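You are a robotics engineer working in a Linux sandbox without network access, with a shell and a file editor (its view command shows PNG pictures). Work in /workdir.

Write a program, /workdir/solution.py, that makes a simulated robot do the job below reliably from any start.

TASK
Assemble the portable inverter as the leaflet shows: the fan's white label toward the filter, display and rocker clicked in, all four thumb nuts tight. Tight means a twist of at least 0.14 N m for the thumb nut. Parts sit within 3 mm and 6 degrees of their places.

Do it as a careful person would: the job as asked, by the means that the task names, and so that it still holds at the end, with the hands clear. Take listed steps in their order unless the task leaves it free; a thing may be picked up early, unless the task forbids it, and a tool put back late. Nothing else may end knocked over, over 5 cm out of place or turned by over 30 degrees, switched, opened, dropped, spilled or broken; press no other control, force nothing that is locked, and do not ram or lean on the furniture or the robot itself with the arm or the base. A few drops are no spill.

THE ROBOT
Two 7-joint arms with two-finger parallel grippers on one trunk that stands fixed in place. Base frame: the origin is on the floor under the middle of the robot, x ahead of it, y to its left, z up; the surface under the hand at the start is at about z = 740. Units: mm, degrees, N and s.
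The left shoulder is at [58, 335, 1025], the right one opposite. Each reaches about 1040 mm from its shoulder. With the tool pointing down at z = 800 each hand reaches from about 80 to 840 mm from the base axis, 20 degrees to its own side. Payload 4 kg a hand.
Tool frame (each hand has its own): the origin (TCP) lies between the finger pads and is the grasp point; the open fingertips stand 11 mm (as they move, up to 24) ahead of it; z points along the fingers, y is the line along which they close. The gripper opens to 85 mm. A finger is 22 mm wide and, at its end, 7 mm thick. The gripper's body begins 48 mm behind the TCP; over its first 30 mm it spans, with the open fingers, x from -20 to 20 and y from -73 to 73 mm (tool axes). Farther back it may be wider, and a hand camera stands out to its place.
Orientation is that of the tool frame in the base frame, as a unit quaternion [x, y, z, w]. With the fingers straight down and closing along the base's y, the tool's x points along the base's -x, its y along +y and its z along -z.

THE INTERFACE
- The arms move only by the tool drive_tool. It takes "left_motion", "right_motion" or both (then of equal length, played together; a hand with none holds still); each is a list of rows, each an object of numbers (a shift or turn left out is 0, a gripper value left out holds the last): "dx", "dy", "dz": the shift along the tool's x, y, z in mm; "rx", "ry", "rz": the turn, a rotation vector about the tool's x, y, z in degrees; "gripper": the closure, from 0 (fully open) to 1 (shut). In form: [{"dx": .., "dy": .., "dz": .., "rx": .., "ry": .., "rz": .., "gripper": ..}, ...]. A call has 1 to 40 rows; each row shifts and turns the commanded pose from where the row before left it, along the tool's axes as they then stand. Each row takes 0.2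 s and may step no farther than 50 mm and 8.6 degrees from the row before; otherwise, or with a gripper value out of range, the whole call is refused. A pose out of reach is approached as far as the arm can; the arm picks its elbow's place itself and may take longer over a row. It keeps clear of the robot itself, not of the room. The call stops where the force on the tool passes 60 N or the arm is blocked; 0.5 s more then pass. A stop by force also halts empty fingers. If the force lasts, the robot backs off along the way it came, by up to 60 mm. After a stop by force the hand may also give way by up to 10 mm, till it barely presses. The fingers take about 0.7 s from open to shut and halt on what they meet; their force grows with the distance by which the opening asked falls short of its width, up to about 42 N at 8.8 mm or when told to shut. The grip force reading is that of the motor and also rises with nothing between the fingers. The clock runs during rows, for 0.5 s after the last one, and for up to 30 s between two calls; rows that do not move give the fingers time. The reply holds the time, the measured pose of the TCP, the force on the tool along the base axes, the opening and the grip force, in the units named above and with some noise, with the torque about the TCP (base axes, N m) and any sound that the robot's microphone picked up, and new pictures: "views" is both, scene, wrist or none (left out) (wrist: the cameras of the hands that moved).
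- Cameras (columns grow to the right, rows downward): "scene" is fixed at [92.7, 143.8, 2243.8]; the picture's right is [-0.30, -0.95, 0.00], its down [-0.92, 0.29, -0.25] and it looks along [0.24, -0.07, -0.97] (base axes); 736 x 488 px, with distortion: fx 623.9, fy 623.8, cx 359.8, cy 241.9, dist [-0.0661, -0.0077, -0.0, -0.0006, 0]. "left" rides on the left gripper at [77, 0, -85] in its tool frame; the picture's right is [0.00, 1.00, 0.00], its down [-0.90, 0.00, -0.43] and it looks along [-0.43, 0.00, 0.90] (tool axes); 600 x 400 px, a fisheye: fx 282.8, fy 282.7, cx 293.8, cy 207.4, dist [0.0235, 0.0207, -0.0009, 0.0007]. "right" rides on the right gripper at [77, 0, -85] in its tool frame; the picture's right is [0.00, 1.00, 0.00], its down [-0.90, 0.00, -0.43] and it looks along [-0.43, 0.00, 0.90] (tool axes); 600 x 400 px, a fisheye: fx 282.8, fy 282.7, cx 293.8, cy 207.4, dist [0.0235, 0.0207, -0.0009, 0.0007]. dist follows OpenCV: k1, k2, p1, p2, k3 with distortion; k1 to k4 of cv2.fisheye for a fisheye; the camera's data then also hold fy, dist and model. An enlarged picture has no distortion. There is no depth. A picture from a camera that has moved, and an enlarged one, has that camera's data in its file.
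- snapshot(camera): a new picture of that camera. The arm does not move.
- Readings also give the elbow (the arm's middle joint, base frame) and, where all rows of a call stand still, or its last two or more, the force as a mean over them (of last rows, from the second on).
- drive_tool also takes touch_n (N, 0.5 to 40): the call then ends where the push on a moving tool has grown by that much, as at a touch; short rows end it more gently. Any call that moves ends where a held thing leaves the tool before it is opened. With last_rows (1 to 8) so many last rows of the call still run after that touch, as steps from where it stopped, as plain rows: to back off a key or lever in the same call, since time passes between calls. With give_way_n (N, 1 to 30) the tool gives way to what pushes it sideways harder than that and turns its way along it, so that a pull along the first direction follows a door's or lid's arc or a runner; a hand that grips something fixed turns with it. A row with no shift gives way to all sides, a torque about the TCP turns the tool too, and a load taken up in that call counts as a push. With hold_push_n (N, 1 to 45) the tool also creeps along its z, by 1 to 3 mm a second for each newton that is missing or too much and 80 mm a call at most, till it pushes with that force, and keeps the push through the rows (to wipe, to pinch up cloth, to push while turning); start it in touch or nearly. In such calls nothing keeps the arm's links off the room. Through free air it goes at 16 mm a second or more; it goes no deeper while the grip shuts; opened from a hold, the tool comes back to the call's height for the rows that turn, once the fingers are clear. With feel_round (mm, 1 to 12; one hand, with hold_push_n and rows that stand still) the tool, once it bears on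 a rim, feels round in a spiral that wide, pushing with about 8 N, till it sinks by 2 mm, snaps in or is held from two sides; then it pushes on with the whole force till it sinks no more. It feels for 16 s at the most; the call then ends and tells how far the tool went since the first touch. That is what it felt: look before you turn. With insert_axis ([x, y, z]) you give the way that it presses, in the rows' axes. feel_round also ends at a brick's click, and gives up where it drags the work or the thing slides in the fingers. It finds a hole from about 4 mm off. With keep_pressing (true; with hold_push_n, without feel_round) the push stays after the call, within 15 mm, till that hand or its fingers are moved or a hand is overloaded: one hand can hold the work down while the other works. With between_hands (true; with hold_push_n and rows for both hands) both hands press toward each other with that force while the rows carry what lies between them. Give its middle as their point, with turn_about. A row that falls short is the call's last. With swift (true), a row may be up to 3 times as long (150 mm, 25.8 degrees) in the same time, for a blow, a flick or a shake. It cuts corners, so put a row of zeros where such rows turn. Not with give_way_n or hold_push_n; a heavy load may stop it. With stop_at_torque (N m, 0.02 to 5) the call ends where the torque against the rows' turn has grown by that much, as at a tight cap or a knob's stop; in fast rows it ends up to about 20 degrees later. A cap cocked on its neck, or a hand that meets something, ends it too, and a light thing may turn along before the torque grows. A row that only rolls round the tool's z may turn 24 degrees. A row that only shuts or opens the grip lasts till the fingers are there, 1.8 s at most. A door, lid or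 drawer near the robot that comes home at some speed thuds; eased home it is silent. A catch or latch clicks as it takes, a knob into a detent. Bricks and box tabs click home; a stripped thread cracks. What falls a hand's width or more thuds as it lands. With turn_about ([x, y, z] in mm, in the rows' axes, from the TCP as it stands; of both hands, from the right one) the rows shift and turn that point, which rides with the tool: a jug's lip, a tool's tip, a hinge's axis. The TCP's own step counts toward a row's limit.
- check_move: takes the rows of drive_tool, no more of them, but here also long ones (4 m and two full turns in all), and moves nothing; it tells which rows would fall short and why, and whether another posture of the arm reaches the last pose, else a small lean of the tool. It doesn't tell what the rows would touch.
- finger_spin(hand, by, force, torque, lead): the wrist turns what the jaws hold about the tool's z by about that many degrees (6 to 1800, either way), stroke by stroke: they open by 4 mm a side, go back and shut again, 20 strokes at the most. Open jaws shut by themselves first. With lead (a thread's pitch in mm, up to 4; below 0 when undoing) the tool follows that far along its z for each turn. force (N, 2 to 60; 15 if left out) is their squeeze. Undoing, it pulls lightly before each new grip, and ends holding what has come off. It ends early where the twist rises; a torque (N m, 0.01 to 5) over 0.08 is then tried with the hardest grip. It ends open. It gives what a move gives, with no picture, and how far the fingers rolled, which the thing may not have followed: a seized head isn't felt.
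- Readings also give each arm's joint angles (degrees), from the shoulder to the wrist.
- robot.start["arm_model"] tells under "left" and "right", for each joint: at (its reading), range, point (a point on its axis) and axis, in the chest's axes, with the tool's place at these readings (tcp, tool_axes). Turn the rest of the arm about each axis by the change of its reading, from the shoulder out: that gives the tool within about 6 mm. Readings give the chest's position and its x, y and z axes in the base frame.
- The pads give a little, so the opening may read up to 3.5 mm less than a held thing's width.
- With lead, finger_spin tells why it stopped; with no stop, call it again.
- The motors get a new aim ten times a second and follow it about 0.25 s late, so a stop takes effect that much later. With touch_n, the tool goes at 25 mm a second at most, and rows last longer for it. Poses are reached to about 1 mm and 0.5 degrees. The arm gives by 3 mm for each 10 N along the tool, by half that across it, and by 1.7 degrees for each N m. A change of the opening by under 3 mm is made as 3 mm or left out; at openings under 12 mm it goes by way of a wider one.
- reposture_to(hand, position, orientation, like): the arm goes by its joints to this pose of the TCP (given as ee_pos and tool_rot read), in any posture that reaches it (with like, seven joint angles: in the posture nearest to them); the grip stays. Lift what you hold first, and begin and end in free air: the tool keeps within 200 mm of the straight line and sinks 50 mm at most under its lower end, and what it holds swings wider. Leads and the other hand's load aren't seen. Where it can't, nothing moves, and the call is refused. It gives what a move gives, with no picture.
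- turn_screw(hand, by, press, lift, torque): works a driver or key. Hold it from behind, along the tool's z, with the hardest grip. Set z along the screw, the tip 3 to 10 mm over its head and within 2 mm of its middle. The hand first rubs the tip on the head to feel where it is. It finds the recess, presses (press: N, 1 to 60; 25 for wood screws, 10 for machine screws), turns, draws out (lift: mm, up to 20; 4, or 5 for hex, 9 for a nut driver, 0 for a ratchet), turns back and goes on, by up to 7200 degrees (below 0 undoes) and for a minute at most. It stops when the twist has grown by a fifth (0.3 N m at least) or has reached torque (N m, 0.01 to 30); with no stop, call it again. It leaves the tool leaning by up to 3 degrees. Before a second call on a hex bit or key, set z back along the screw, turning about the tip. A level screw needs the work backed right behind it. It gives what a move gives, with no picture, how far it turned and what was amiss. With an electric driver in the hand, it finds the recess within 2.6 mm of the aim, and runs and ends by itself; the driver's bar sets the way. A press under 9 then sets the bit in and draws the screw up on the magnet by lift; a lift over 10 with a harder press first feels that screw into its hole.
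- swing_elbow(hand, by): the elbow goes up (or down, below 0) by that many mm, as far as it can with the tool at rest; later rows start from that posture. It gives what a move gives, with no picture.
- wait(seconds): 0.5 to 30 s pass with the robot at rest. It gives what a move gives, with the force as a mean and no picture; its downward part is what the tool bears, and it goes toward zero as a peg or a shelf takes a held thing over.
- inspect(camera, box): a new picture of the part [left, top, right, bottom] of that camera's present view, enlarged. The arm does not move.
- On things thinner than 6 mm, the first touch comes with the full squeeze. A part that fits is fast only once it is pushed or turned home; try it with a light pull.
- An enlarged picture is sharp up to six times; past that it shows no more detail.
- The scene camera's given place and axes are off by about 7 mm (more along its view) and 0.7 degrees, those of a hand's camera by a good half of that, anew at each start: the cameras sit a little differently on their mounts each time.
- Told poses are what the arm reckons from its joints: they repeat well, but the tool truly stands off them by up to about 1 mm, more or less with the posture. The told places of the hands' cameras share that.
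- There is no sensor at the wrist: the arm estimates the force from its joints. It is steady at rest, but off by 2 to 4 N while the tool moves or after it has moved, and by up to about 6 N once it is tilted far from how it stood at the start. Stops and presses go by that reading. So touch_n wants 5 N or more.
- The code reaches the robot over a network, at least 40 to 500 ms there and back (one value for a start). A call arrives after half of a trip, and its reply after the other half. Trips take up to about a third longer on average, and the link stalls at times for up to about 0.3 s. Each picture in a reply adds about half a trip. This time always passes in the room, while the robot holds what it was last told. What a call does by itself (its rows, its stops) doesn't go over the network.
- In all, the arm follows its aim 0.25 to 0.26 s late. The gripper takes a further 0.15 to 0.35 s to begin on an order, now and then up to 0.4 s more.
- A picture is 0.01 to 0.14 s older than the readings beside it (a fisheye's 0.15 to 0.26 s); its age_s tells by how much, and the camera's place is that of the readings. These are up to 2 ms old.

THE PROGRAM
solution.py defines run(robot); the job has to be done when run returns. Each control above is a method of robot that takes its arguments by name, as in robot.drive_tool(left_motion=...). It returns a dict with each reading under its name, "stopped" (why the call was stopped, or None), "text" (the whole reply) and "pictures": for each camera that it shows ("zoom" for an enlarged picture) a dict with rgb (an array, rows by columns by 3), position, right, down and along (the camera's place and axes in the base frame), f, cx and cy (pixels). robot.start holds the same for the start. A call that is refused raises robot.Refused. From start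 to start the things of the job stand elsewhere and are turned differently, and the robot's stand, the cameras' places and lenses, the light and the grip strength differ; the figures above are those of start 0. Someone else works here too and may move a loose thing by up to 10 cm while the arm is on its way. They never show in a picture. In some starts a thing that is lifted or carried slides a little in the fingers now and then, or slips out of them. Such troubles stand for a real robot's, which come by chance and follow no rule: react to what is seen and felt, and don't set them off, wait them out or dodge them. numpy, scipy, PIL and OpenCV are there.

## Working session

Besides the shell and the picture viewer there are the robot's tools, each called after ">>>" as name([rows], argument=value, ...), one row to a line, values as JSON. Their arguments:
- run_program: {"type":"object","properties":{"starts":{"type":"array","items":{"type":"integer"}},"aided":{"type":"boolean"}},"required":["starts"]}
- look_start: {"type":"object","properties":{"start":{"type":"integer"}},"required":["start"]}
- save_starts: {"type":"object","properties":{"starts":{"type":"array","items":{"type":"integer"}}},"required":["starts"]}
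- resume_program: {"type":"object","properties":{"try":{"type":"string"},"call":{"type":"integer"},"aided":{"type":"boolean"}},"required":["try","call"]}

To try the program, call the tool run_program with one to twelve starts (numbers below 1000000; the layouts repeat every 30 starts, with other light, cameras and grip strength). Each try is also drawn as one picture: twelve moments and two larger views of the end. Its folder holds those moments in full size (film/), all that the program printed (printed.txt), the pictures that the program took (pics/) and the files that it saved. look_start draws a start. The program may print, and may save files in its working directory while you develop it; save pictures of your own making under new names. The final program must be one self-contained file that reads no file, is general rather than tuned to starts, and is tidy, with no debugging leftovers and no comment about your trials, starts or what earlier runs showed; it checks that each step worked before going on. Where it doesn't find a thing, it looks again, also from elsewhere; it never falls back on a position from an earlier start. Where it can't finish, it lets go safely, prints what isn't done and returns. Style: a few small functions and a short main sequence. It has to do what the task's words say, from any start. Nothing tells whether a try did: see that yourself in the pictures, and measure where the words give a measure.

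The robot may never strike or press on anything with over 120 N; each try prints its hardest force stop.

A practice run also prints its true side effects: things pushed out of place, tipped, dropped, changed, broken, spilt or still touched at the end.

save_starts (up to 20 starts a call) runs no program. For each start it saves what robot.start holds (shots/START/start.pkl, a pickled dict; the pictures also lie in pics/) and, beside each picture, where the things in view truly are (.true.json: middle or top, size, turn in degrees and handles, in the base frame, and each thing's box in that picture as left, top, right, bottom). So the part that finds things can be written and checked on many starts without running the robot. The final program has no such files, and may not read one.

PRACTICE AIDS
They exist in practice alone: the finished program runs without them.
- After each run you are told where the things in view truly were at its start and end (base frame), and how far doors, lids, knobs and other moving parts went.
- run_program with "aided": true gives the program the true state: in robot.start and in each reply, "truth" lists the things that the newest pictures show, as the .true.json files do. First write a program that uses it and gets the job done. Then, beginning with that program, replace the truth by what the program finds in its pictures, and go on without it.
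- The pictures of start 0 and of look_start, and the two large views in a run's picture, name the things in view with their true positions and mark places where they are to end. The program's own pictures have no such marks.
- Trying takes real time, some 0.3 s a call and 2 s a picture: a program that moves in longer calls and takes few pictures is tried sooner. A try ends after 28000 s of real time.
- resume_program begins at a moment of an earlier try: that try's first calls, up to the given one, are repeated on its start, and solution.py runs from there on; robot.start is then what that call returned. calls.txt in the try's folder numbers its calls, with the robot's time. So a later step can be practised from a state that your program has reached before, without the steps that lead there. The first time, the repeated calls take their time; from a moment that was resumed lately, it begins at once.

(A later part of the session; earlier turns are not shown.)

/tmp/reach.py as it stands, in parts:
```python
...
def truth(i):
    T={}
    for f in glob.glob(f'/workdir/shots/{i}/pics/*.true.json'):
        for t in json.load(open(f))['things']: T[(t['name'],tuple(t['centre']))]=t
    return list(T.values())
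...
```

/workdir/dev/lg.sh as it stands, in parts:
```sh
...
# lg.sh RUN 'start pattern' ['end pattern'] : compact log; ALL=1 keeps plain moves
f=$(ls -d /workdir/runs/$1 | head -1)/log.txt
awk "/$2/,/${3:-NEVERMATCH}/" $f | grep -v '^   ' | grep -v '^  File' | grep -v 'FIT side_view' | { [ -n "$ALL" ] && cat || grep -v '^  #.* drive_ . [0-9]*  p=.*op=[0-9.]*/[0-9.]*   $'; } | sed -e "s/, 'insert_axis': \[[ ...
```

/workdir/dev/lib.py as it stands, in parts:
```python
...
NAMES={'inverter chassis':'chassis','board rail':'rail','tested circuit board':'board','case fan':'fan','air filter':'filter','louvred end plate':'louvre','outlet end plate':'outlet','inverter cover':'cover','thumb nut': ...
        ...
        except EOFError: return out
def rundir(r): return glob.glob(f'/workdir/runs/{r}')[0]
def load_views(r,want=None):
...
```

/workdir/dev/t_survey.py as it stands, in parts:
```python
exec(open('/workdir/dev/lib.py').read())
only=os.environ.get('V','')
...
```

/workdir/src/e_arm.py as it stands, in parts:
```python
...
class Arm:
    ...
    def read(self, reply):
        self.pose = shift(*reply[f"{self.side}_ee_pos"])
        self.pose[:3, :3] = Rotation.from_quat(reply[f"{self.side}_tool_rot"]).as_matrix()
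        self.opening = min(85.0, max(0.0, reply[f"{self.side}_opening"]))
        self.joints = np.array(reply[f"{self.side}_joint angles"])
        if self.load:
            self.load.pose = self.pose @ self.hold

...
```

```bash
cd /workdir && time python dev/t_plan.py '014*' 2>&1 | cut -c1-900; cat dev/restore.py; ls runs
```

```text
014_start120 L0  rail [l w16 t0 e115 > t0 e96 j-111]  rail [l w16 t0 e123 > t0 e79 j72]  fan [l w20 t0 e90 > t0 e92 j-8]  filter [l w4 t0 e49 > t0 e91 j-6]  board [l w51 t15 e121 > t15 e77 j56]  outlet [l w2 t0 e61 > t0 e74 j-30]  louvre [r w14 t15 e107 > t15 e105 j-67]   !! left unreachable row [378.81   1.43 888.67] ['<lambda>', 'mount', 'mount', 'fetch', 'pick_up', 'reach_for', 'move_to', 'feel_to']
   !! left unreachable row [377.55  -4.19 871.88] ['<lambda>', 'mount', 'mount', 'fetch', 'pick_up', 'reach_for', 'move_to', 'feel_to']
   !! left unreachable row [376.29  -9.81 855.09] ['<lambda>', 'mount', 'mount', 'fetch', 'pick_up', 'reach_for', 'move_to', 'feel_to']
   !! left unreachable row [375.03 -15.43 838.31] ['<lambda>', 'mount', 'mount', 'fetch', 'pick_up', 'reach_for', 'move_to', 'feel_to']
   !! left unreachable row [373.77 -21.06 821.52] ['<lambda>', 'mount', 'mount', 'fetch', 'pick_up', 'reach_for', 'move_to', 'feel_to']
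   !! left unreachable row [372.52 -26.68 804.73] ['<lambda>', 'mount', 'mount', 'fetch', 'pick_up', 'reach_for', 'move_to', 'feel_to']
   !! left unreachable row [371.26 -32.3  787.94] ['<lambda>', 'mount', 'mount', 'fetch', 'pick_up', 'reach_for', 'move_to', 'feel_to']
   !! left unreachable row [373.09 -31.24 785.82] ['<lambda>', 'mount', 'mount', 'fetch', 'pick_up', 'reach_for', 'move_to', 'feel_to']
   !! left unreachable row [375.28 -29.97 783.3 ] ['<lambda>', 'mount', 'mount', 'fetch', 'pick_up', 'reach_for', 'feel_to']
   !! left unreachable row [377.47 -28.71 780.77] ['<lambda>', 'mount', 'mount', 'fetch', 'pick_up', 'reach_for', 'feel_to']
 [l w58 t45 e99 > t45 e86 j139]  cover [l w16 t0 e92 > t0 e84 j72]  display [r w32 t0 e108 > t0 e60 j-131]  rocker [r w32 t15 e121 > t15 e42 j-132]  nut [l w22 t0 e75 > t0 e101 j-126]  nut [r w22 t0 e74 > t0 e55 j-6]  nut [r w22 t0 e125 > t0 e98 j-72] [l w22 t0 e97 > t0 e79 j-65]  nut [r w22 t0 e119 > t0 e77 j-132]The inverter is assembled.
014_start121 L1  rail [r w16 t0 e86 > t0 e63 j53]  rail [r w16 t0 e91 > t0 e40 j57]  fan [r w20 t15 e82 > t15 e50 j128]  filter [r w4 t15 e95 > t15 e45 j-52]  board [l w51 t0 e109 > t0 e36 j-113]  outlet [r w2 t0 e71 > t0 e68 j154]  louvre [r w58 t4 e43 > t0 e94 j-9] [l w58 t45 e96 > t45 e62 j121]  cover [l w16 t15 e77 > t15 e51 j78]  display [r w46 t15 e96 > t15 e68 j16] [r w32 t0 e88 > t0 e62 j-119]  rocker [r w32 t15 e115 > t15 e49 j-120]  nut [r w22 t0 e103 > t0 e27 j-76]  nut [r w22 t0 e49 > t0 e52 j-114]  nut [r w22 t0 e100 > t0 e89 j-129] [l w22 t0 e89 > t0 e33 j-133]  nut [r w22 t0 e83 > t0 e78 j-118]The inverter is assembled.
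014_start122 L2  rail [r w16 t0 e98 > t0 e78 j-124]  rail [l w16 t0 e98 > t0 e80 j-127]  fan [l w20 t0 e53 > t0 e49 j-42]  filter [r w4 t0 e86 > t0 e97 j-24]  board [l w51 t0 e123 > t0 e71 j-127]  outlet [r w2 t0 e85 > t0 e65 j-44]  louvre [r w14 t39 e45 > t45 e103 j143]  cover [l w16 t0 e82 > t0 e66 j-125]  display [r w32 t0 e100 > t0 e71 j-132]  rocker [r w24 t0 e77 > t0 e93 j-28]  nut [r w22 t0 e52 > t0 e86 j69]  nut [r w22 t0 e55 > t0 e73 j12]  nut [r w22 t0 e131 > t0 e105 j-116]  nut [r w22 t0 e117 > t0 e52 j-131]The inverter is assembled.
014_start123 L3  rail [r w16 t0 e112 > t0 e75 j-100]  rail [r w16 t0 e117 > t0 e94 j-101]  fan [r w20 t0 e130 > t0 e86 j1]  filter [r w4 t0 e108 > t0 e85 j2]  board [l w51 t0 e127 > t0 e67 j-152]  outletTrouble: no hand gets at the outlet and its place
   survey
  outletTrouble: no hand gets at the outlet and its place
   survey
  outletTrouble: no hand gets at the outlet and its place
   survey
  outletTrouble: no hand gets at the outlet and its place
Not done: outlet, louvre, cover, display, rocker, nut, nut, nut, nut
014_start124 L4  rail [l w16 t0 e106 > t0 e71 j48]  rail [r w16 t0 e91 > t0 e61 j-110]  fan [r w20 t0 e112 > t0 e56 j-10]  filter [r w4 t0 e82 > t0 e56 j-9]  board [l w51 t0 e120 > t0 e77 j43]  outlet [r w2 t15 e96 > t15 e57 j-36]  louvre [r w58 t1 e96 > t0 e95 j-132] [r w14 t45 e114 > t45 e62 j-56]  cover [l w16 t0 e75 > t0 e73 j45]  display [l w32 t0 e74 > t0 e87 j51]  rocker [l w32 t0 e90 > t0 e57 j40]  nut [r w22 t0 e61 > t0 e34 j143]  nut [r w22 t0 e119 > t0 e43 j-119]  nut [r w22 t0 e122 > t0 e70 j-129]  nut [r w22 t0 e134 > t0 e96 j-132] [l w22 t0 e96 > t0 e83 j117]The inverter is assembled.
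014_start125 L5  rail [l w16 t0 e100 > t0 e58 j52]  rail [r w16 t0 e74 > t0 e49 j-111]  fan [l w20 t0 e72 > t0 e41 j133]  filter [r w4 t15 e90 > t15 e72 j-14]  board [l w51 t0 e112 > t0 e67 j48]  outlet [l w2 t15 e53 > t15 e98 j131]  louvre [r w14 t1 e110 > t0 e79 j-70] [r w58 t45 e126 > t45 e46 j-64]  cover [l w16 t0 e69 > t0 e62 j49]  displayTrouble: no hand gets at the display and its place
   survey
  displayTrouble: no hand gets at the display and its place
   survey
  displayTrouble: no hand gets at the display and its place
   survey
  displayTrouble: no hand gets at the display and its place
Not done: display, rocker, nut, nut, nut, nut
014_start126 L6  rail [l w16 t0 e105 > t0 e79 j-115]  rail [l w16 t0 e113 > t0 e96 j-118]  fan [l w20 t0 e60 > t0 e73 j-36]  filter [r w4 t0 e81 > t0 e89 j-35]  board [l w51 t0 e127 > t0 e88 j61]  outlet [r w2 t0 e75 > t0 e42 j-52]  louvre [r w76 t32 e131 [l w2 t78 e95 > t51 e110 j59 air] > t0 e68 j-37]  cover [l w16 t0 e71 > t0 e83 j63]  display [r w32 t0 e91 > t0 e53 j-139]  rocker [l w24 t0 e52 > t0 e74 j-34]  nut [r w22 t0 e125 > t0 e79 j-122]  nut [l w22 t0 e95 > t0 e103 j134]  nut [r w22 t15 e126 > t15 e120 j-135] [l w22 t0 e104 > t0 e77 j139]  nut [r w22 t0 e127 > t0 e21 j-139]   !! right unreachable row [573.72 159.9  882.55] ['<lambda>', 'mount', 'mount', 'settle', 'let_go', 'let_go', 'move_to', 'feel_to']
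   !! right unreachable row [573.72 159.9  882.55] ['<lambda>', 'mount', 'mount', 'settle', 'seat_error', 'open_to']
The inverter is assembled.
014_start127 L7  rail [l w16 t15 e118 > t15 e70 j-114]  rail [l w16 t0 e115 > t0 e92 j-97]  fan [r w20 t0 e111 > t0 e68 j-52]  filter [l w4 t0 e39 > t0 e75 j-18]  board [l w51 t0 e130 > t0 e85 j-98]  outletTrouble: no hand gets at the outlet and its place
   survey
  outletTrouble: no hand gets at the outlet and its place
   survey
  outletTrouble: no hand gets at the outlet and its place
   survey
  outletTrouble: no hand gets at the outlet and its place
Not done: outlet, louvre, cover, display, rocker, nut, nut, nut, nut
014_start128 L8  rail [r w16 t0 e78 > t0 e54 j-95]  rail [l w16 t0 e119 > t0 e60 j36]  fan [l w20 t0 e103 > t0 e87 j-51]  filter [r w4 t15 e90 > t15 e62 j-17]  board [l w51 t0 e113 > t0 e66 j35]  outlet [r w2 t15 e35 > t15 e66 j9]  louvre [r w58 t1 e89 [l w2 t49 e94 > t42 e117 j-105 air] > t0 e90 j-50]  cover [l w16 t0 e64 > t0 e64 j33]  display [r w32 t0 e122 > t0 e34 j-87]  rocker [r w24 t30 e114 > t30 e85 j151]  nut [l w22 t0 e71 > t0 e95 j126]  nutTrouble: no hand gets at the nut and its place
   survey
  nutTrouble: no hand gets at the nut and its place
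   survey
  nutTrouble: no hand gets at the nut and its place
   survey
  nutTrouble: no hand gets at the nut and its place
Not done: nut, nut, nut
014_start129 L9  rail [l w16 t0 e105 > t0 e71 j62]  rail [l w16 t0 e79 > t0 e48 j-115]  fan [l w20 t0 e47 > t0 e71 j-18]  filter [r w4 t15 e78 > t15 e39 j-50]  board [l w51 t15 e105 > t15 e42 j-124]  outlet [r w2 t0 e47 > t0 e63 j-25]  louvre   !! left hand gap -5.5 ['<lambda>', 'mount', 'mount', 'fetch', 'pick_up', 'travel', 'move_to', 'feel_to']
   !! left hand gap -5.5 ['<lambda>', 'mount', 'mount', 'fetch', 'pick_up', 'reach_for', 'open_to']
 [l w58 t44 e83   !! left hand gap -15.4 ['<lambda>', 'mount', 'mount', 'find_place', 'travel', 'rise', 'move_to', 'feel_to']
   !! left hand gap -7.3 ['<lambda>', 'mount', 'mount', 'find_place', 'travel', 'rise', 'move_to', 'feel_to']
 > t45 e78 j129]  cover [l w16 t0 e45 > t0 e57 j-116]  display [r w32 t0 e88 > t0 e56 j-118]  rocker [r w24 t22 e130 [l w32 t99 e121 > t81 e121 j138 air] > t0 e67 j71]  nut [l w22 t0 e87 > t0 e82 j-17]  nut [r w22 t0 e51 > t0 e45 j-113]  nut [r w22 t0 e121 > t0 e89 j-9] [l w22 t0 e89 > t0 e56 j-104]  nut [r w22 t0 e93 > t0 e74 j63]The inverter is assembled.
014_start131 L11  rail [l w16 t0 e101 > t0 e64 j85]  rail [l w16 t0 e107 > t0 e85 j-95]  fan [l w20 t0 e71 > t0 e69 j-15]  filter [r w4 t0 e75 > t0 e70 j-50]  board [l w51 t0 e117 > t0 e78 j-97]  outlet [l w2 t15 e59 > t15 e93 j10]  louvre [r w58 t5 e87 [l w2 t49 e94 > t42 e117 j-105 air] > t0 e66 j-17]  cover [l w16 t0 e44 > t0 e71 j-96]  display [r w32 t15 e75 > t15 e41 j37]  rocker [r w32 t0 e102 > t0 e62 j38]  nut [r w22 t0 e100 > t0 e61 j-136]  nut [r w22 t0 e119 > t0 e96 j-12] [l w22 t0 e96 > t0 e84 j126]  nut [r w22 t0 e124 > t0 e78 j36]  nut [r w22 t0 e108 > t0 e96 j78] [l w22 t0 e96 > t0 e57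 j125]The inverter is assembled.
014_start132 L12  railTrouble: no hand gets at the rail and its place
   survey
  railTrouble: no hand gets at the rail and its place
   survey
  railTrouble: no hand gets at the rail and its place
   survey
  railTrouble: no hand gets at the rail and its place
Not done: rail, rail, fan, filter, board, outlet, louvre, cover, display, rocker, nut, nut, nut, nut
def restore(b,S):
    keep=[]
    for name,pose in S['things']:
        t=next(t for t in b.things if t.name==name and t not in keep); t.pose=pose; keep.append(t)
    gone=[t for t in b.things if t not in keep]
    for seat in SEATS[:len(gone)]:
        t=next(t for t in gone if t.name==seat.name and t in b.things); b.build_in(t,seat.pose)
    room=Shape()
    for box in S['room']: room.solid(*box.T)
    b.open_table,b.wall_y,b.room=S['bare'],S['wall'],[(np.eye(4),room)]
    for a,d in zip(b.arms,S['arms']): a.__dict__.update(d); a.pose=a.aim
    return len(gone)
003_start3
004_start3
005_start0
006_start17
006_start21
006_start26
006_start6
007_start3
008_start100
008_start104
009_start100
009_start104
009_start109
009_start114
010_start100
011_start100
012_start100
013_start100
014_start120
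014_start121
014_start122
014_start123
014_start124
014_start125
014_start126
014_start127
014_start128
014_start129
014_start131
014_start132
real	0m44.832s
user	0m43.947s
sys	0m0.230s
```

View /workdir/start0/pics/000_scene.png

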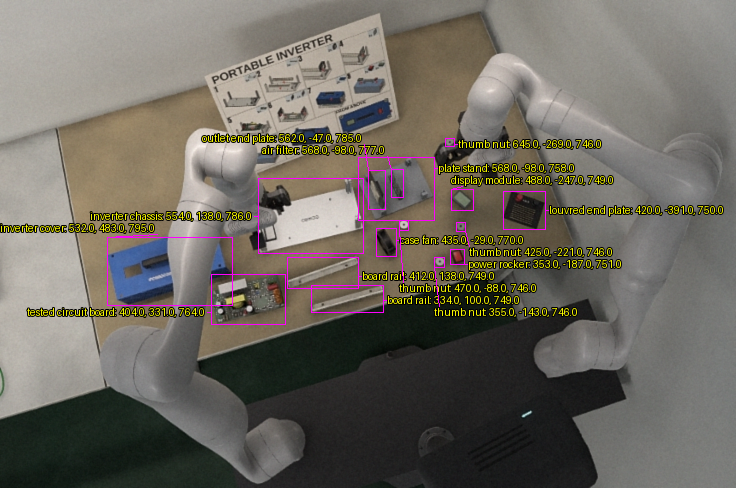

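>>> run_program(starts=[133,135,136,137,138,140,141,142,143,145,146,147])

```text
start 133: the program ran to its end; ended at 127 s after 60 calls; force stops 0; side effects: none; picture: runs/015_start133/film.png
truly, at the start (base frame, mm): inverter chassis middle [632.0, 148.0, 786.0], turned -93.0 degrees; board rail middle [502.0, 121.0, 749.0], turned -91.0 degrees; board rail middle [453.0, 109.0, 749.0], turned 96.0 degrees; tested circuit board middle [509.0, 439.0, 764.0], turned -177.0 degrees; case fan middle [535.0, -93.0, 770.0], turned -58.0 degrees; air filter middle [687.0, -155.0, 777.0], turned -66.0 degrees; louvred end plate middle [729.0, -248.0, 755.0], turned -66.0 degrees; outlet end plate middle [666.0, -108.0, 785.0], turned -66.0 degrees; inverter cover middle [723.0, 470.0, 795.0], turned 34.0 degrees; thumb nut middle [653.0, -20.0, 746.0], turned -16.0 degrees; thumb nut middle [497.0, -24.0, 746.0], turned -80.0 degrees; thumb nut middle [737.0, 103.0, 746.0], turned -176.0 degrees; thumb nut middle [452.0, -267.0, 746.0], turned 24.0 degrees; display module middle [463.0, -147.0, 749.0], turned 95.0 degrees; power rocker middle [583.0, -309.0, 751.0], turned 64.0 degrees; plate stand middle [687.0, -155.0, 758.0], turned -66.0 degrees
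truly, at the end (base frame, mm): inverter chassis middle [632.0, 148.0, 786.0], turned -93.0 degrees; board rail middle [502.0, 121.0, 749.0], turned -91.0 degrees; board rail middle [453.0, 109.0, 749.0], turned 96.0 degrees; tested circuit board middle [509.0, 439.0, 764.0], turned -177.0 degrees; case fan middle [535.0, -93.0, 770.0], turned -58.0 degrees; air filter middle [687.0, -155.0, 777.0], turned -66.0 degrees; louvred end plate middle [729.0, -248.0, 755.0], turned -66.0 degrees; outlet end plate middle [666.0, -108.0, 785.0], turned -66.0 degrees; inverter cover middle [723.0, 470.0, 795.0], turned 34.0 degrees; thumb nut middle [653.0, -20.0, 746.0], turned -16.0 degrees; thumb nut middle [497.0, -24.0, 746.0], turned -80.0 degrees; thumb nut middle [737.0, 103.0, 746.0], turned -176.0 degrees; thumb nut middle [452.0, -267.0, 746.0], turned 24.0 degrees; display module middle [463.0, -147.0, 749.0], turned 95.0 degrees; power rocker middle [583.0, -309.0, 751.0], turned 64.0 degrees
  ^^^^^^^^^^^^^^^^^^^^^^^^^^^^^^^^
SystemError: survey only

start 135: the program ran to its end; ended at 72 s after 40 calls; force stops 0; side effects: none; picture: runs/015_start135/film.png
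truly, at the start (base frame, mm): inverter chassis middle [491.0, 76.0, 786.0], turned -88.0 degrees; board rail middle [361.0, 46.0, 749.0], turned 98.0 degrees; board rail middle [288.0, 98.0, 749.0], turned 102.0 degrees; tested circuit board middle [376.0, 450.0, 764.0], turned 84.0 degrees; case fan middle [370.0, -107.0, 770.0], turned -116.0 degrees; air filter middle [525.0, -237.0, 777.0], turned -90.0 degrees; louvred end plate middle [528.0, -333.0, 755.0], turned -90.0 degrees; outlet end plate middle [525.0, -186.0, 785.0], turned -90.0 degrees; inverter cover middle [550.0, 394.0, 795.0], turned -87.0 degrees; thumb nut middle [290.0, -231.0, 746.0], turned 90.0 degrees; thumb nut middle [316.0, -162.0, 746.0], turned -105.0 degrees; thumb nut middle [441.0, -105.0, 746.0], turned 143.0 degrees; thumb nut middle [435.0, -324.0, 746.0], turned -71.0 degrees; display module middle [603.0, -68.0, 749.0], turned 72.0 degrees; power rocker middle [341.0, -240.0, 751.0], turned -113.0 degrees; plate stand middle [525.0, -237.0, 758.0], turned -90.0 degrees
truly, at the end (base frame, mm): inverter chassis middle [491.0, 76.0, 786.0], turned -88.0 degrees; board rail middle [361.0, 46.0, 749.0], turned 98.0 degrees; board rail middle [288.0, 98.0, 749.0], turned 102.0 degrees; tested circuit board middle [376.0, 450.0, 764.0], turned 84.0 degrees; case fan middle [370.0, -107.0, 770.0], turned -116.0 degrees; air filter middle [525.0, -237.0, 777.0], turned -90.0 degrees; louvred end plate middle [528.0, -333.0, 755.0], turned -90.0 degrees; outlet end plate middle [525.0, -186.0, 785.0], turned -90.0 degrees; inverter cover middle [550.0, 394.0, 795.0], turned -87.0 degrees; thumb nut middle [290.0, -231.0, 746.0], turned 90.0 degrees; thumb nut middle [316.0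, -162.0, 746.0], turned -105.0 degrees; thumb nut middle [441.0, -105.0, 746.0], turned 143.0 degrees; thumb nut middle [435.0, -324.0, 746.0], turned -71.0 degrees; display module middle [603.0, -68.0, 749.0], turned 72.0 degrees; power rocker middle [341.0, -240.0, 751.0], turned -113.0 degrees; plate stand middle [525.0, -237.0, 758.0], turned -90.0 degrees
  ^^^^^^^^^^^^^^^^^^^^^^^^^^^^^^^^
SystemError: survey only

start 136: the program ran to its end; ended at 68 s after 40 calls; force stops 0; side effects: none; picture: runs/015_start136/film.png
truly, at the start (base frame, mm): inverter chassis middle [526.0, 98.0, 786.0], turned 92.0 degrees; board rail middle [419.0, 140.0, 749.0], turned -95.0 degrees; board rail middle [651.0, 199.0, 749.0], turned 78.0 degrees; tested circuit board middle [442.0, 445.0, 764.0], turned 2.0 degrees; case fan middle [468.0, -162.0, 770.0], turned -100.0 degrees; air filter middle [593.0, -197.0, 777.0], turned -85.0 degrees; louvred end plate middle [335.0, -41.0, 750.0], turned 28.0 degrees; outlet end plate middle [589.0, -146.0, 785.0], turned -85.0 degrees; inverter cover middle [646.0, 494.0, 795.0], turned -176.0 degrees; thumb nut middle [403.0, -225.0, 746.0], turned -171.0 degrees; thumb nut middle [478.0, -89.0, 746.0], turned 156.0 degrees; thumb nut middle [562.0, -327.0, 746.0], turned 160.0 degrees; thumb nut middle [360.0, -198.0, 746.0], turned -92.0 degrees; display module middle [341.0, 54.0, 749.0], turned -88.0 degrees; power rocker middle [357.0, 163.0, 751.0], turned 9.0 degrees; plate stand middle [593.0, -197.0, 758.0], turned -85.0 degrees
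truly, at the end (base frame, mm): inverter chassis middle [526.0, 98.0, 786.0], turned 92.0 degrees; board rail middle [419.0, 140.0, 749.0], turned -95.0 degrees; board rail middle [651.0, 199.0, 749.0], turned 78.0 degrees; tested circuit board middle [442.0, 445.0, 764.0], turned 2.0 degrees; case fan middle [468.0, -162.0, 770.0], turned -100.0 degrees; air filter middle [593.0, -197.0, 777.0], turned -85.0 degrees; louvred end plate middle [335.0, -41.0, 750.0], turned 28.0 degrees; outlet end plate middle [589.0, -146.0, 785.0], turned -85.0 degrees; inverter cover middle [646.0, 494.0, 795.0], turned -176.0 degrees; thumb nut middle [403.0, -225.0, 746.0], turned -171.0 degrees; thumb nut middle [478.0, -89.0, 746.0], turned 156.0 degrees; thumb nut middle [562.0, -327.0, 746.0], turned 160.0 degrees; thumb nut middle [360.0, -198.0, 746.0], turned -92.0 degrees; display module middle [341.0, 54.0, 749.0], turned -88.0 degrees; power rocker middle [357.0, 163.0, 751.0], turned 9.0 degrees; plate stand middle [593.0, -197.0, 758.0], turned -85.0 degrees
  ^^^^^^^^^^^^^^^^^^^^^^^^^^^^^^^^
SystemError: survey only

start 137: the program ran to its end; ended at 65 s after 40 calls; force stops 0; side effects: none; picture: runs/015_start137/film.png
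truly, at the start (base frame, mm): inverter chassis middle [502.0, 98.0, 786.0], turned 86.0 degrees; board rail middle [339.0, 142.0, 749.0], turned -57.0 degrees; board rail middle [324.0, -39.0, 749.0], turned 105.0 degrees; tested circuit board middle [384.0, 440.0, 764.0], turned 10.0 degrees; case fan middle [426.0, -72.0, 770.0], turned -83.0 degrees; air filter middle [553.0, -164.0, 777.0], turned -82.0 degrees; louvred end plate middle [412.0, -183.0, 744.0], turned -159.0 degrees; outlet end plate middle [547.0, -113.0, 785.0], turned -82.0 degrees; inverter cover middle [529.0, 456.0, 795.0], turned -99.0 degrees; thumb nut middle [371.0, -154.0, 746.0], turned 78.0 degrees; thumb nut middle [372.0, -232.0, 746.0], turned -81.0 degrees; thumb nut middle [401.0, -314.0, 746.0], turned 162.0 degrees; thumb nut middle [598.0, -282.0, 746.0], turned 153.0 degrees; display module middle [326.0, -390.0, 749.0], turned -14.0 degrees; power rocker middle [618.0, 36.0, 751.0], turned 2.0 degrees; plate stand middle [553.0, -164.0, 758.0], turned -82.0 degrees
truly, at the end (base frame, mm): inverter chassis middle [502.0, 98.0, 786.0], turned 86.0 degrees; board rail middle [339.0, 142.0, 749.0], turned -57.0 degrees; board rail middle [324.0, -39.0, 749.0], turned 105.0 degrees; tested circuit board middle [384.0, 440.0, 764.0], turned 10.0 degrees; case fan middle [426.0, -72.0, 770.0], turned -83.0 degrees; air filter middle [553.0, -164.0, 777.0], turned -82.0 degrees; louvred end plate middle [412.0, -183.0, 744.0], turned -159.0 degrees; outlet end plate middle [547.0, -113.0, 785.0], turned -82.0 degrees; inverter cover middle [529.0, 456.0, 795.0], turned -99.0 degrees; thumb nut middle [371.0, -154.0, 746.0], turned 78.0 degrees; thumb nut middle [372.0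, -232.0, 746.0], turned -81.0 degrees; thumb nut middle [401.0, -314.0, 746.0], turned 162.0 degrees; thumb nut middle [598.0, -282.0, 746.0], turned 153.0 degrees; display module middle [326.0, -390.0, 749.0], turned -14.0 degrees; power rocker middle [618.0, 36.0, 751.0], turned 2.0 degrees; plate stand middle [553.0, -164.0, 758.0], turned -82.0 degrees
  ^^^^^^^^^^^^^^^^^^^^^^^^^^^^^^^^
SystemError: survey only

start 138: the program ran to its end; ended at 57 s after 40 calls; force stops 0; side effects: none; picture: runs/015_start138/film.png
truly, at the start (base frame, mm): inverter chassis middle [583.0, 89.0, 786.0], turned 74.0 degrees; board rail middle [409.0, 87.0, 749.0], turned 80.0 degrees; board rail middle [331.0, 51.0, 749.0], turned -91.0 degrees; tested circuit board middle [406.0, 470.0, 764.0], turned -4.0 degrees; case fan middle [385.0, -90.0, 770.0], turned -84.0 degrees; air filter middle [558.0, -164.0, 777.0], turned -93.0 degrees; louvred end plate middle [409.0, -284.0, 750.0], turned -121.0 degrees; outlet end plate middle [560.0, -112.0, 785.0], turned -93.0 degrees; inverter cover middle [565.0, 437.0, 795.0], turned -88.0 degrees; thumb nut middle [449.0, -179.0, 746.0], turned -32.0 degrees; thumb nut middle [370.0, -32.0, 746.0], turned -119.0 degrees; thumb nut middle [466.0, -105.0, 746.0], turned -162.0 degrees; thumb nut middle [529.0, -340.0, 746.0], turned -129.0 degrees; display module middle [367.0, -148.0, 749.0], turned -154.0 degrees; power rocker middle [708.0, -200.0, 751.0], turned 83.0 degrees; plate stand middle [558.0, -164.0, 758.0], turned -93.0 degrees
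truly, at the end (base frame, mm): inverter chassis middle [583.0, 89.0, 786.0], turned 74.0 degrees; board rail middle [409.0, 87.0, 749.0], turned 80.0 degrees; board rail middle [331.0, 51.0, 749.0], turned -91.0 degrees; tested circuit board middle [406.0, 470.0, 764.0], turned -4.0 degrees; case fan middle [385.0, -90.0, 770.0], turned -84.0 degrees; air filter middle [558.0, -164.0, 777.0], turned -93.0 degrees; louvred end plate middle [409.0, -284.0, 750.0], turned -121.0 degrees; outlet end plate middle [560.0, -112.0, 785.0], turned -93.0 degrees; inverter cover middle [565.0, 437.0, 795.0], turned -88.0 degrees; thumb nut middle [449.0, -179.0, 746.0], turned -32.0 degrees; thumb nut middle [370.0, -32.0, 746.0], turned -119.0 degrees; thumb nut middle [466.0, -105.0, 746.0], turned -162.0 degrees; thumb nut middle [529.0, -340.0, 746.0], turned -129.0 degrees; display module middle [367.0, -148.0, 749.0], turned -154.0 degrees; power rocker middle [708.0, -200.0, 751.0], turned 83.0 degrees; plate stand middle [558.0, -164.0, 758.0], turned -93.0 degrees
  ^^^^^^^^^^^^^^^^^^^^^^^^^^^^^^^^
SystemError: survey only

start 140: the program ran to its end; ended at 77 s after 41 calls; force stops 0; side effects: none; picture: runs/015_start140/film.png
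truly, at the start (base frame, mm): inverter chassis middle [569.0, 146.0, 786.0], turned -95.0 degrees; board rail middle [474.0, 110.0, 749.0], turned -87.0 degrees; board rail middle [431.0, 171.0, 749.0], turned 95.0 degrees; tested circuit board middle [552.0, 351.0, 764.0], turned -86.0 degrees; case fan middle [459.0, -88.0, 770.0], turned -95.0 degrees; air filter middle [607.0, -163.0, 777.0], turned -109.0 degrees; louvred end plate middle [498.0, -185.0, 754.0], turned 148.0 degrees; outlet end plate middle [624.0, -114.0, 785.0], turned -109.0 degrees; inverter cover middle [555.0, 483.0, 795.0], turned 179.0 degrees; thumb nut middle [462.0, -411.0, 746.0], turned 42.0 degrees; thumb nut middle [458.0, -358.0, 746.0], turned 41.0 degrees; thumb nut middle [707.0, 129.0, 746.0], turned -62.0 degrees; thumb nut middle [395.0, -183.0, 746.0], turned -1.0 degrees; display module middle [536.0, -321.0, 749.0], turned -175.0 degrees; power rocker middle [679.0, -316.0, 751.0], turned 177.0 degrees; plate stand middle [607.0, -163.0, 758.0], turned -109.0 degrees
truly, at the end (base frame, mm): inverter chassis middle [569.0, 146.0, 786.0], turned -95.0 degrees; board rail middle [474.0, 110.0, 749.0], turned -87.0 degrees; board rail middle [431.0, 171.0, 749.0], turned 95.0 degrees; tested circuit board middle [552.0, 351.0, 764.0], turned -86.0 degrees; case fan middle [459.0, -88.0, 770.0], turned -95.0 degrees; air filter middle [607.0, -163.0, 777.0], turned -109.0 degrees; louvred end plate middle [498.0, -185.0, 754.0], turned 148.0 degrees; outlet end plate middle [624.0, -114.0, 785.0], turned -109.0 degrees; inverter cover middle [555.0, 483.0, 795.0], turned 179.0 degrees; thumb nut middle [462.0, -411.0, 746.0], turned 42.0 degrees; thumb nut middle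 [458.0, -358.0, 746.0], turned 41.0 degrees; thumb nut middle [707.0, 129.0, 746.0], turned -62.0 degrees; thumb nut middle [395.0, -183.0, 746.0], turned -1.0 degrees; display module middle [536.0, -321.0, 749.0], turned -175.0 degrees; power rocker middle [679.0, -316.0, 751.0], turned 177.0 degrees; plate stand middle [607.0, -163.0, 758.0], turned -109.0 degrees
  ^^^^^^^^^^^^^^^^^^^^^^^^^^^^^^^^
SystemError: survey only

start 141: the program ran to its end; ended at 82 s after 41 calls; force stops 0; side effects: none; picture: runs/015_start141/film.png
truly, at the start (base frame, mm): inverter chassis middle [658.0, 13.0, 786.0], turned -119.0 degrees; board rail middle [423.0, 20.0, 749.0], turned -100.0 degrees; board rail middle [492.0, 62.0, 749.0], turned 101.0 degrees; tested circuit board middle [518.0, 333.0, 764.0], turned -168.0 degrees; case fan middle [486.0, -118.0, 770.0], turned -79.0 degrees; air filter middle [705.0, -231.0, 777.0], turned -92.0 degrees; louvred end plate middle [772.0, -281.0, 769.0], turned -130.0 degrees; outlet end plate middle [707.0, -179.0, 785.0], turned -92.0 degrees; inverter cover middle [658.0, 313.0, 795.0], turned -93.0 degrees; thumb nut middle [584.0, -442.0, 746.0], turned -179.0 degrees; thumb nut middle [520.0, -266.0, 746.0], turned 89.0 degrees; thumb nut middle [554.0, -385.0, 746.0], turned -129.0 degrees; thumb nut middle [495.0, -351.0, 746.0], turned -83.0 degrees; display module middle [577.0, -221.0, 749.0], turned 110.0 degrees; power rocker middle [498.0, -485.0, 751.0], turned 69.0 degrees; plate stand middle [705.0, -231.0, 758.0], turned -92.0 degrees
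truly, at the end (base frame, mm): inverter chassis middle [658.0, 13.0, 786.0], turned -119.0 degrees; board rail middle [423.0, 20.0, 749.0], turned -100.0 degrees; board rail middle [492.0, 62.0, 749.0], turned 101.0 degrees; tested circuit board middle [518.0, 333.0, 764.0], turned -168.0 degrees; case fan middle [486.0, -118.0, 770.0], turned -79.0 degrees; air filter middle [705.0, -231.0, 777.0], turned -92.0 degrees; louvred end plate middle [772.0, -281.0, 769.0], turned -130.0 degrees; outlet end plate middle [707.0, -179.0, 785.0], turned -92.0 degrees; inverter cover middle [658.0, 313.0, 795.0], turned -93.0 degrees; thumb nut middle [584.0, -442.0, 746.0], turned -179.0 degrees; thumb nut middle [520.0, -266.0, 746.0], turned 89.0 degrees; thumb nut middle [554.0, -385.0, 746.0], turned -129.0 degrees; thumb nut middle [495.0, -351.0, 746.0], turned -83.0 degrees; display module middle [577.0, -221.0, 749.0], turned 110.0 degrees; power rocker middle [498.0, -485.0, 751.0], turned 69.0 degrees; plate stand middle [705.0, -231.0, 758.0], turned -92.0 degrees
  ^^^^^^^^^^^^^^^^^^^^^^^^^^^^^^^^
SystemError: survey only

start 142: the program ran to its end; ended at 124 s after 78 calls; force stops 0; side effects: none; picture: runs/015_start142/film.png
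truly, at the start (base frame, mm): inverter chassis middle [694.0, 166.0, 786.0], turned -75.0 degrees; board rail middle [555.0, 152.0, 749.0], turned -101.0 degrees; board rail middle [475.0, 90.0, 749.0], turned -83.0 degrees; tested circuit board middle [518.0, 401.0, 764.0], turned -171.0 degrees; case fan middle [517.0, -112.0, 770.0], turned -100.0 degrees; air filter middle [694.0, -125.0, 777.0], turned -90.0 degrees; louvred end plate middle [534.0, -376.0, 750.0], turned -148.0 degrees; outlet end plate middle [694.0, -74.0, 785.0], turned -90.0 degrees; inverter cover middle [739.0, 495.0, 795.0], turned -96.0 degrees; thumb nut middle [595.0, -100.0, 746.0], turned 72.0 degrees; thumb nut middle [534.0, -169.0, 746.0], turned 92.0 degrees; thumb nut middle [610.0, -252.0, 746.0], turned 143.0 degrees; thumb nut middle [603.0, -200.0, 746.0], turned -114.0 degrees; display module middle [668.0, -338.0, 749.0], turned 170.0 degrees; power rocker middle [788.0, -51.0, 751.0], turned 131.0 degrees; plate stand middle [694.0, -125.0, 758.0], turned -90.0 degrees
truly, at the end (base frame, mm): inverter chassis middle [694.0, 166.0, 786.0], turned -75.0 degrees; board rail middle [555.0, 152.0, 749.0], turned -101.0 degrees; board rail middle [475.0, 90.0, 749.0], turned -83.0 degrees; tested circuit board middle [518.0, 401.0, 764.0], turned -171.0 degrees; case fan middle [517.0, -112.0, 770.0], turned -100.0 degrees; air filter middle [694.0, -125.0, 777.0], turned -90.0 degrees; louvred end plate middle [534.0, -376.0, 750.0], turned -148.0 degrees; outlet end plate middle [694.0, -74.0, 785.0], turned -90.0 degrees; inverter cover middle [739.0, 495.0, 795.0], turned -96.0 degrees; thumb nut middle [595.0, -100.0, 746.0], turned 72.0 degrees; thumb nut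 middle [534.0, -169.0, 746.0], turned 92.0 degrees; thumb nut middle [610.0, -252.0, 746.0], turned 143.0 degrees; thumb nut middle [603.0, -200.0, 746.0], turned -114.0 degrees; display module middle [668.0, -338.0, 749.0], turned 170.0 degrees; power rocker middle [788.0, -51.0, 751.0], turned 131.0 degrees

start 143: the program ran to its end; ended at 80 s after 40 calls; force stops 0; side effects: none; picture: runs/015_start143/film.png
truly, at the start (base frame, mm): inverter chassis middle [682.0, 87.0, 786.0], turned -91.0 degrees; board rail middle [549.0, 171.0, 749.0], turned -121.0 degrees; board rail middle [446.0, 102.0, 749.0], turned 91.0 degrees; tested circuit board middle [482.0, 369.0, 764.0], turned -27.0 degrees; case fan middle [551.0, -79.0, 770.0], turned -83.0 degrees; air filter middle [670.0, -160.0, 777.0], turned -95.0 degrees; louvred end plate middle [479.0, -344.0, 750.0], turned 133.0 degrees; outlet end plate middle [675.0, -109.0, 785.0], turned -95.0 degrees; inverter cover middle [643.0, 409.0, 795.0], turned -93.0 degrees; thumb nut middle [788.0, -138.0, 746.0], turned 98.0 degrees; thumb nut middle [446.0, -110.0, 746.0], turned 6.0 degrees; thumb nut middle [545.0, -239.0, 746.0], turned 177.0 degrees; thumb nut middle [795.0, -256.0, 746.0], turned 132.0 degrees; display module middle [662.0, -371.0, 749.0], turned 146.0 degrees; power rocker middle [491.0, 1.0, 751.0], turned 147.0 degrees; plate stand middle [670.0, -160.0, 758.0], turned -95.0 degrees
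truly, at the end (base frame, mm): inverter chassis middle [682.0, 87.0, 786.0], turned -91.0 degrees; board rail middle [549.0, 171.0, 749.0], turned -121.0 degrees; board rail middle [446.0, 102.0, 749.0], turned 91.0 degrees; tested circuit board middle [482.0, 369.0, 764.0], turned -27.0 degrees; case fan middle [551.0, -79.0, 770.0], turned -83.0 degrees; air filter middle [670.0, -160.0, 777.0], turned -95.0 degrees; louvred end plate middle [479.0, -344.0, 750.0], turned 133.0 degrees; outlet end plate middle [675.0, -109.0, 785.0], turned -95.0 degrees; inverter cover middle [643.0, 409.0, 795.0], turned -93.0 degrees; thumb nut middle [788.0, -138.0, 746.0], turned 98.0 degrees; thumb nut middle [446.0, -110.0, 746.0], turned 6.0 degrees; thumb nut middle [545.0, -239.0, 746.0], turned 177.0 degrees; thumb nut middle [795.0, -256.0, 746.0], turned 132.0 degrees; display module middle [662.0, -371.0, 749.0], turned 146.0 degrees; power rocker middle [491.0, 1.0, 751.0], turned 147.0 degrees
  ^^^^^^^^^^^^^^^^^^^^^^^^^^^^^^^^
SystemError: survey only

start 145: the program ran to its end; ended at 170 s after 80 calls; force stops 0; side effects: none; picture: runs/015_start145/film.png
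truly, at the start (base frame, mm): inverter chassis middle [521.0, -20.0, 786.0], turned -84.0 degrees; board rail middle [395.0, 50.0, 749.0], turned 106.0 degrees; board rail middle [329.0, -10.0, 749.0], turned -88.0 degrees; tested circuit board middle [426.0, 323.0, 764.0], turned -176.0 degrees; case fan middle [485.0, -195.0, 770.0], turned -92.0 degrees; air filter middle [608.0, -267.0, 777.0], turned -80.0 degrees; louvred end plate middle [664.0, -446.0, 750.0], turned -124.0 degrees; outlet end plate middle [599.0, -216.0, 785.0], turned -80.0 degrees; inverter cover middle [724.0, 384.0, 795.0], turned -162.0 degrees; thumb nut middle [388.0, -251.0, 746.0], turned 67.0 degrees; thumb nut middle [459.0, -423.0, 746.0], turned -147.0 degrees; thumb nut middle [471.0, -342.0, 746.0], turned -34.0 degrees; thumb nut middle [359.0, -333.0, 746.0], turned 12.0 degrees; display module middle [385.0, -124.0, 749.0], turned -167.0 degrees; power rocker middle [382.0, -421.0, 751.0], turned -175.0 degrees; plate stand middle [608.0, -267.0, 758.0], turned -80.0 degrees
truly, at the end (base frame, mm): inverter chassis middle [521.0, -20.0, 786.0], turned -84.0 degrees; board rail middle [395.0, 50.0, 749.0], turned 106.0 degrees; board rail middle [329.0, -10.0, 749.0], turned -88.0 degrees; tested circuit board middle [426.0, 323.0, 764.0], turned -176.0 degrees; case fan middle [485.0, -195.0, 770.0], turned -92.0 degrees; air filter middle [608.0, -267.0, 777.0], turned -80.0 degrees; louvred end plate middle [664.0, -446.0, 750.0], turned -124.0 degrees; outlet end plate middle [599.0, -216.0, 785.0], turned -80.0 degrees; inverter cover middle [724.0, 384.0, 795.0], turned -162.0 degrees; thumb nut middle [388.0, -251.0, 746.0], turned 67.0 degrees; thumb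 nut middle [459.0, -423.0, 746.0], turned -147.0 degrees; thumb nut middle [471.0, -342.0, 746.0], turned -34.0 degrees; thumb nut middle [359.0, -333.0, 746.0], turned 12.0 degrees; display module middle [385.0, -124.0, 749.0], turned -167.0 degrees; power rocker middle [382.0, -421.0, 751.0], turned -175.0 degrees; plate stand middle [608.0, -267.0, 758.0], turned -80.0 degrees
  ^^^^^^^^^^^^^^^^^^^^^^^^^^^^^^^^
SystemError: survey only

start 146: the program ran to its end; ended at 128 s after 78 calls; force stops 0; side effects: none; picture: runs/015_start146/film.png
truly, at the start (base frame, mm): inverter chassis middle [653.0, 146.0, 786.0], turned -99.0 degrees; board rail middle [767.0, 65.0, 749.0], turned 84.0 degrees; board rail middle [482.0, 201.0, 749.0], turned -150.0 degrees; tested circuit board middle [513.0, 429.0, 764.0], turned -33.0 degrees; case fan middle [610.0, -47.0, 770.0], turned -90.0 degrees; air filter middle [661.0, -197.0, 777.0], turned -111.0 degrees; louvred end plate middle [618.0, -281.0, 747.0], turned -90.0 degrees; outlet end plate middle [679.0, -149.0, 785.0], turned -111.0 degrees; inverter cover middle [694.0, 439.0, 795.0], turned -83.0 degrees; thumb nut middle [544.0, -79.0, 746.0], turned 61.0 degrees; thumb nut middle [471.0, -28.0, 746.0], turned -156.0 degrees; thumb nut middle [632.0, -375.0, 746.0], turned 97.0 degrees; thumb nut middle [541.0, -244.0, 746.0], turned -38.0 degrees; display module middle [525.0, -405.0, 749.0], turned -125.0 degrees; power rocker middle [531.0, 43.0, 751.0], turned 1.0 degrees; plate stand middle [661.0, -197.0, 758.0], turned -111.0 degrees
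truly, at the end (base frame, mm): inverter chassis middle [653.0, 146.0, 786.0], turned -99.0 degrees; board rail middle [767.0, 65.0, 749.0], turned 84.0 degrees; board rail middle [482.0, 201.0, 749.0], turned -150.0 degrees; tested circuit board middle [513.0, 429.0, 764.0], turned -33.0 degrees; case fan middle [610.0, -47.0, 770.0], turned -90.0 degrees; air filter middle [661.0, -197.0, 777.0], turned -111.0 degrees; louvred end plate middle [618.0, -281.0, 747.0], turned -90.0 degrees; outlet end plate middle [679.0, -149.0, 785.0], turned -111.0 degrees; inverter cover middle [694.0, 439.0, 795.0], turned -83.0 degrees; thumb nut middle [544.0, -79.0, 746.0], turned 61.0 degrees; thumb nut middle [471.0, -28.0, 746.0], turned -156.0 degrees; thumb nut middle [632.0, -375.0, 746.0], turned 97.0 degrees; thumb nut middle [541.0, -244.0, 746.0], turned -38.0 degrees; display module middle [525.0, -405.0, 749.0], turned -125.0 degrees; power rocker middle [531.0, 43.0, 751.0], turned 1.0 degrees; plate stand middle [661.0, -197.0, 758.0], turned -111.0 degrees

start 147: the program ran to its end; ended at 65 s after 41 calls; force stops 0; side effects: none; picture: runs/015_start147/film.png
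truly, at the start (base frame, mm): inverter chassis middle [573.0, 35.0, 786.0], turned 84.0 degrees; board rail middle [685.0, 27.0, 749.0], turned 93.0 degrees; board rail middle [413.0, 43.0, 749.0], turned -93.0 degrees; tested circuit board middle [385.0, 256.0, 764.0], turned 169.0 degrees; case fan middle [421.0, -127.0, 770.0], turned -87.0 degrees; air filter middle [570.0, -220.0, 777.0], turned -70.0 degrees; louvred end plate middle [682.0, -268.0, 754.0], turned -32.0 degrees; outlet end plate middle [552.0, -172.0, 785.0], turned -70.0 degrees; inverter cover middle [621.0, 449.0, 795.0], turned -51.0 degrees; thumb nut middle [459.0, -187.0, 746.0], turned 51.0 degrees; thumb nut middle [361.0, -65.0, 746.0], turned -153.0 degrees; thumb nut middle [568.0, -427.0, 746.0], turned 52.0 degrees; thumb nut middle [525.0, -361.0, 746.0], turned 123.0 degrees; display module middle [374.0, -257.0, 749.0], turned 108.0 degrees; power rocker middle [464.0, 20.0, 751.0], turned -177.0 degrees; plate stand middle [570.0, -220.0, 758.0], turned -70.0 degrees
truly, at the end (base frame, mm): inverter chassis middle [573.0, 35.0, 786.0], turned 84.0 degrees; board rail middle [685.0, 27.0, 749.0], turned 93.0 degrees; board rail middle [413.0, 43.0, 749.0], turned -93.0 degrees; tested circuit board middle [385.0, 256.0, 764.0], turned 169.0 degrees; case fan middle [421.0, -127.0, 770.0], turned -87.0 degrees; air filter middle [570.0, -220.0, 777.0], turned -70.0 degrees; louvred end plate middle [682.0, -268.0, 754.0], turned -32.0 degrees; outlet end plate middle [552.0, -172.0, 785.0], turned -70.0 degrees; inverter cover middle [621.0, 449.0, 795.0], turned -51.0 degrees; thumb nut middle [459.0, -187.0, 746.0], turned 51.0 degrees; thumb nut middle [361.0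, -65.0, 746.0], turned -153.0 degrees; thumb nut middle [568.0, -427.0, 746.0], turned 52.0 degrees; thumb nut middle [525.0, -361.0, 746.0], turned 123.0 degrees; display module middle [374.0, -257.0, 749.0], turned 108.0 degrees; power rocker middle [464.0, 20.0, 751.0], turned -177.0 degrees; plate stand middle [570.0, -220.0, 758.0], turned -70.0 degrees
  ^^^^^^^^^^^^^^^^^^^^^^^^^^^^^^^^
SystemError: survey only
```

```bash
cd /workdir && cat dev/reach.py dev/t_survey.py
cat > dev/t_found.py <<'E'
# compare SURVEY lines of logs with truth
exec(open('/workdir/dev/lib.py').read())
for r in sys.argv[1:]:
  for d in sorted(glob.glob('/workdir/runs/'+r)):
    s=int(d.split('start')[1]); T=truth(s%30); out=[]
    for l in open(d+'/log.txt'):
        if l.startswith('Trouble') or l.startswith('WHERE'): out.append('\n    '+l.strip()[:150])
        if l.startswith('== STEP'): break
        if l.startswith('SURVEY'):
            F=eval(l[l.index('['):]); o=[]
            for n,p in F:
                c=[t for t in T if NAMES.get(t['name'])==n]
                if p is None: o.append(n+':None'); continue
                e=min(np.linalg.norm(np.subtract(p,t['middle'])) for t in c)
                if e>6: o.append(f'{n}:{e:.0f}@{p}')
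            out.append('\n    survey '+' '.join(o))
    print(os.path.basename(d),'L%d'%(s%30),*out)
E
python dev/t_found.py '014*' '015*'
```

```text
import json,glob,numpy as np
def truth(i):
    T={}
    for f in glob.glob(f'/workdir/shots/{i}/pics/*.true.json'):
        for t in json.load(open(f))['things']: T[(t['name'],tuple(t['centre']))]=t
    return list(T.values())
if __name__=='__main__':
  for i in range(30):
    T=truth(i); c=[t for t in T if t['name']=='inverter chassis'][0]
    a=np.radians(c['yaw']); R=np.array([[np.cos(a),-np.sin(a)],[np.sin(a),np.cos(a)]])
    d=lambda p:(int(np.hypot(p[0]-60,p[1]-330)),int(np.hypot(p[0]-60,p[1]+330)))
    st=[d(c['centre'][:2]+R@[x,y]) for x in(120,-120) for y in (48,-48)]
    far=[(t['name'],d(t['centre'])) for t in T if min(d(t['centre']))>700]
    print(i,st,max(min(s) for s in st),far)
exec(open('/workdir/dev/lib.py').read())
only=os.environ.get('V','')
for r in sys.argv[1:]:
    V=list(load_views(r,lambda m:m['box']==WIDE_BOX and m['n']<60).values())[:6]; b=Bench(FakeRobot); S=Survey(V); T=truth(int(rundir(r).split('start')[1])%30)
    log=[]; old=b.check
    def chk(t,*a):
        f=old(t,*a); log.append((f.support,apply(f.pose,t.shape.middle))); return f
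    b.check=chk; t0=time.time(); print(r,end=' ')
    for t in b.things:
        log.clear(); b.search(t,S)
        err=lambda c:min(np.hypot(*(c-q['centre'])[:2]) for q in T if NAMES[q['name']]==t.name)
        print(t.name[:4],'%.2f/%.2f'%(max([s for s,c in log if err(c)<9],default=0),max([s for s,c in log if err(c)>=9],default=0)),'MISS' if t.pose is None else 'BAD%s'%t.centre.round() if err(t.centre)>9 else '',end='')
        if t.name==only: print([(round(s,2),c.round()) for s,c in log])
    print('%.0fs'%(time.time()-t0))
mont([overlay(v,b.pairs()) for v in V])Traceback (most recent call last):
  File "/workdir/dev/t_found.py", line 14, in <module>
    e=min(np.linalg.norm(np.subtract(p,t['middle'])) for t in c)
  File "/workdir/dev/t_found.py", line 14, in <genexpr>
    e=min(np.linalg.norm(np.subtract(p,t['middle'])) for t in c)
                                       ~^^^^^^^^^^
KeyError: 'middle'
```

```bash
cd /workdir && sed -i "s/t\['middle'\]/t['centre']/" dev/t_found.py && python dev/t_found.py '014*' '015*' | tr '\n' ' ' | sed 's/ 01/\n01/g' | sed 's/  */ /g'
```

```text
014_start120 L0 survey 
014_start121 L1 survey 
014_start122 L2 survey 
014_start123 L3 survey outlet:156@[536, -404, 747] louvre:325@[251, -254, 792]
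014_start124 L4 survey 
014_start125 L5 survey display:183@[474, -201, 741]
014_start126 L6 survey 
014_start127 L7 survey outlet:159@[567, -245, 748] louvre:313@[256, -251, 734]
014_start128 L8 survey 
014_start129 L9 survey rocker:287@[390, -462, 751]
014_start131 L11 survey 
014_start132 L12 survey cover:22@[794, 427, 794]
015_start133 L13 Trouble: the camera's place is not clear WHERE persist > survey > calibrate > mount_error survey 
015_start135 L15 survey 
015_start136 L16 survey 
015_start137 L17 survey cover:19@[525, 437, 794] nut:227@[658, -63, 756]
015_start138 L18 survey rocker:467@[293, 14, 759]
015_start140 L20 survey 
015_start141 L21 survey louvre:12@[777, -288, 761]
015_start142 L22 Trouble: the camera's place is not clear WHERE persist > survey > calibrate > mount_error Trouble: the camera's place is not clear WHERE persist > survey > calibrate > mount_error Trouble: the camera's place is not clear WHERE persist > survey > calibrate > mount_error Trouble: the camera's place is not clear WHERE persist > survey > calibrate > mount_error
015_start143 L23 survey 
015_start145 L25 survey outlet:243@[665, -446, 742] louvre:None survey outlet:243@[665, -446, 742] louvre:None survey outlet:243@[665, -446, 742] louvre:None
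015_start146 L26 Trouble: the camera's place is not clear WHERE persist > survey > calibrate > mount_error Trouble: the camera's place is not clear WHERE persist > survey > calibrate > mount_error Trouble: the camera's place is not clear WHERE persist > survey > calibrate > mount_error Trouble: the camera's place is not clear WHERE persist > survey > calibrate > mount_error
015_start147 L27 survey 
```

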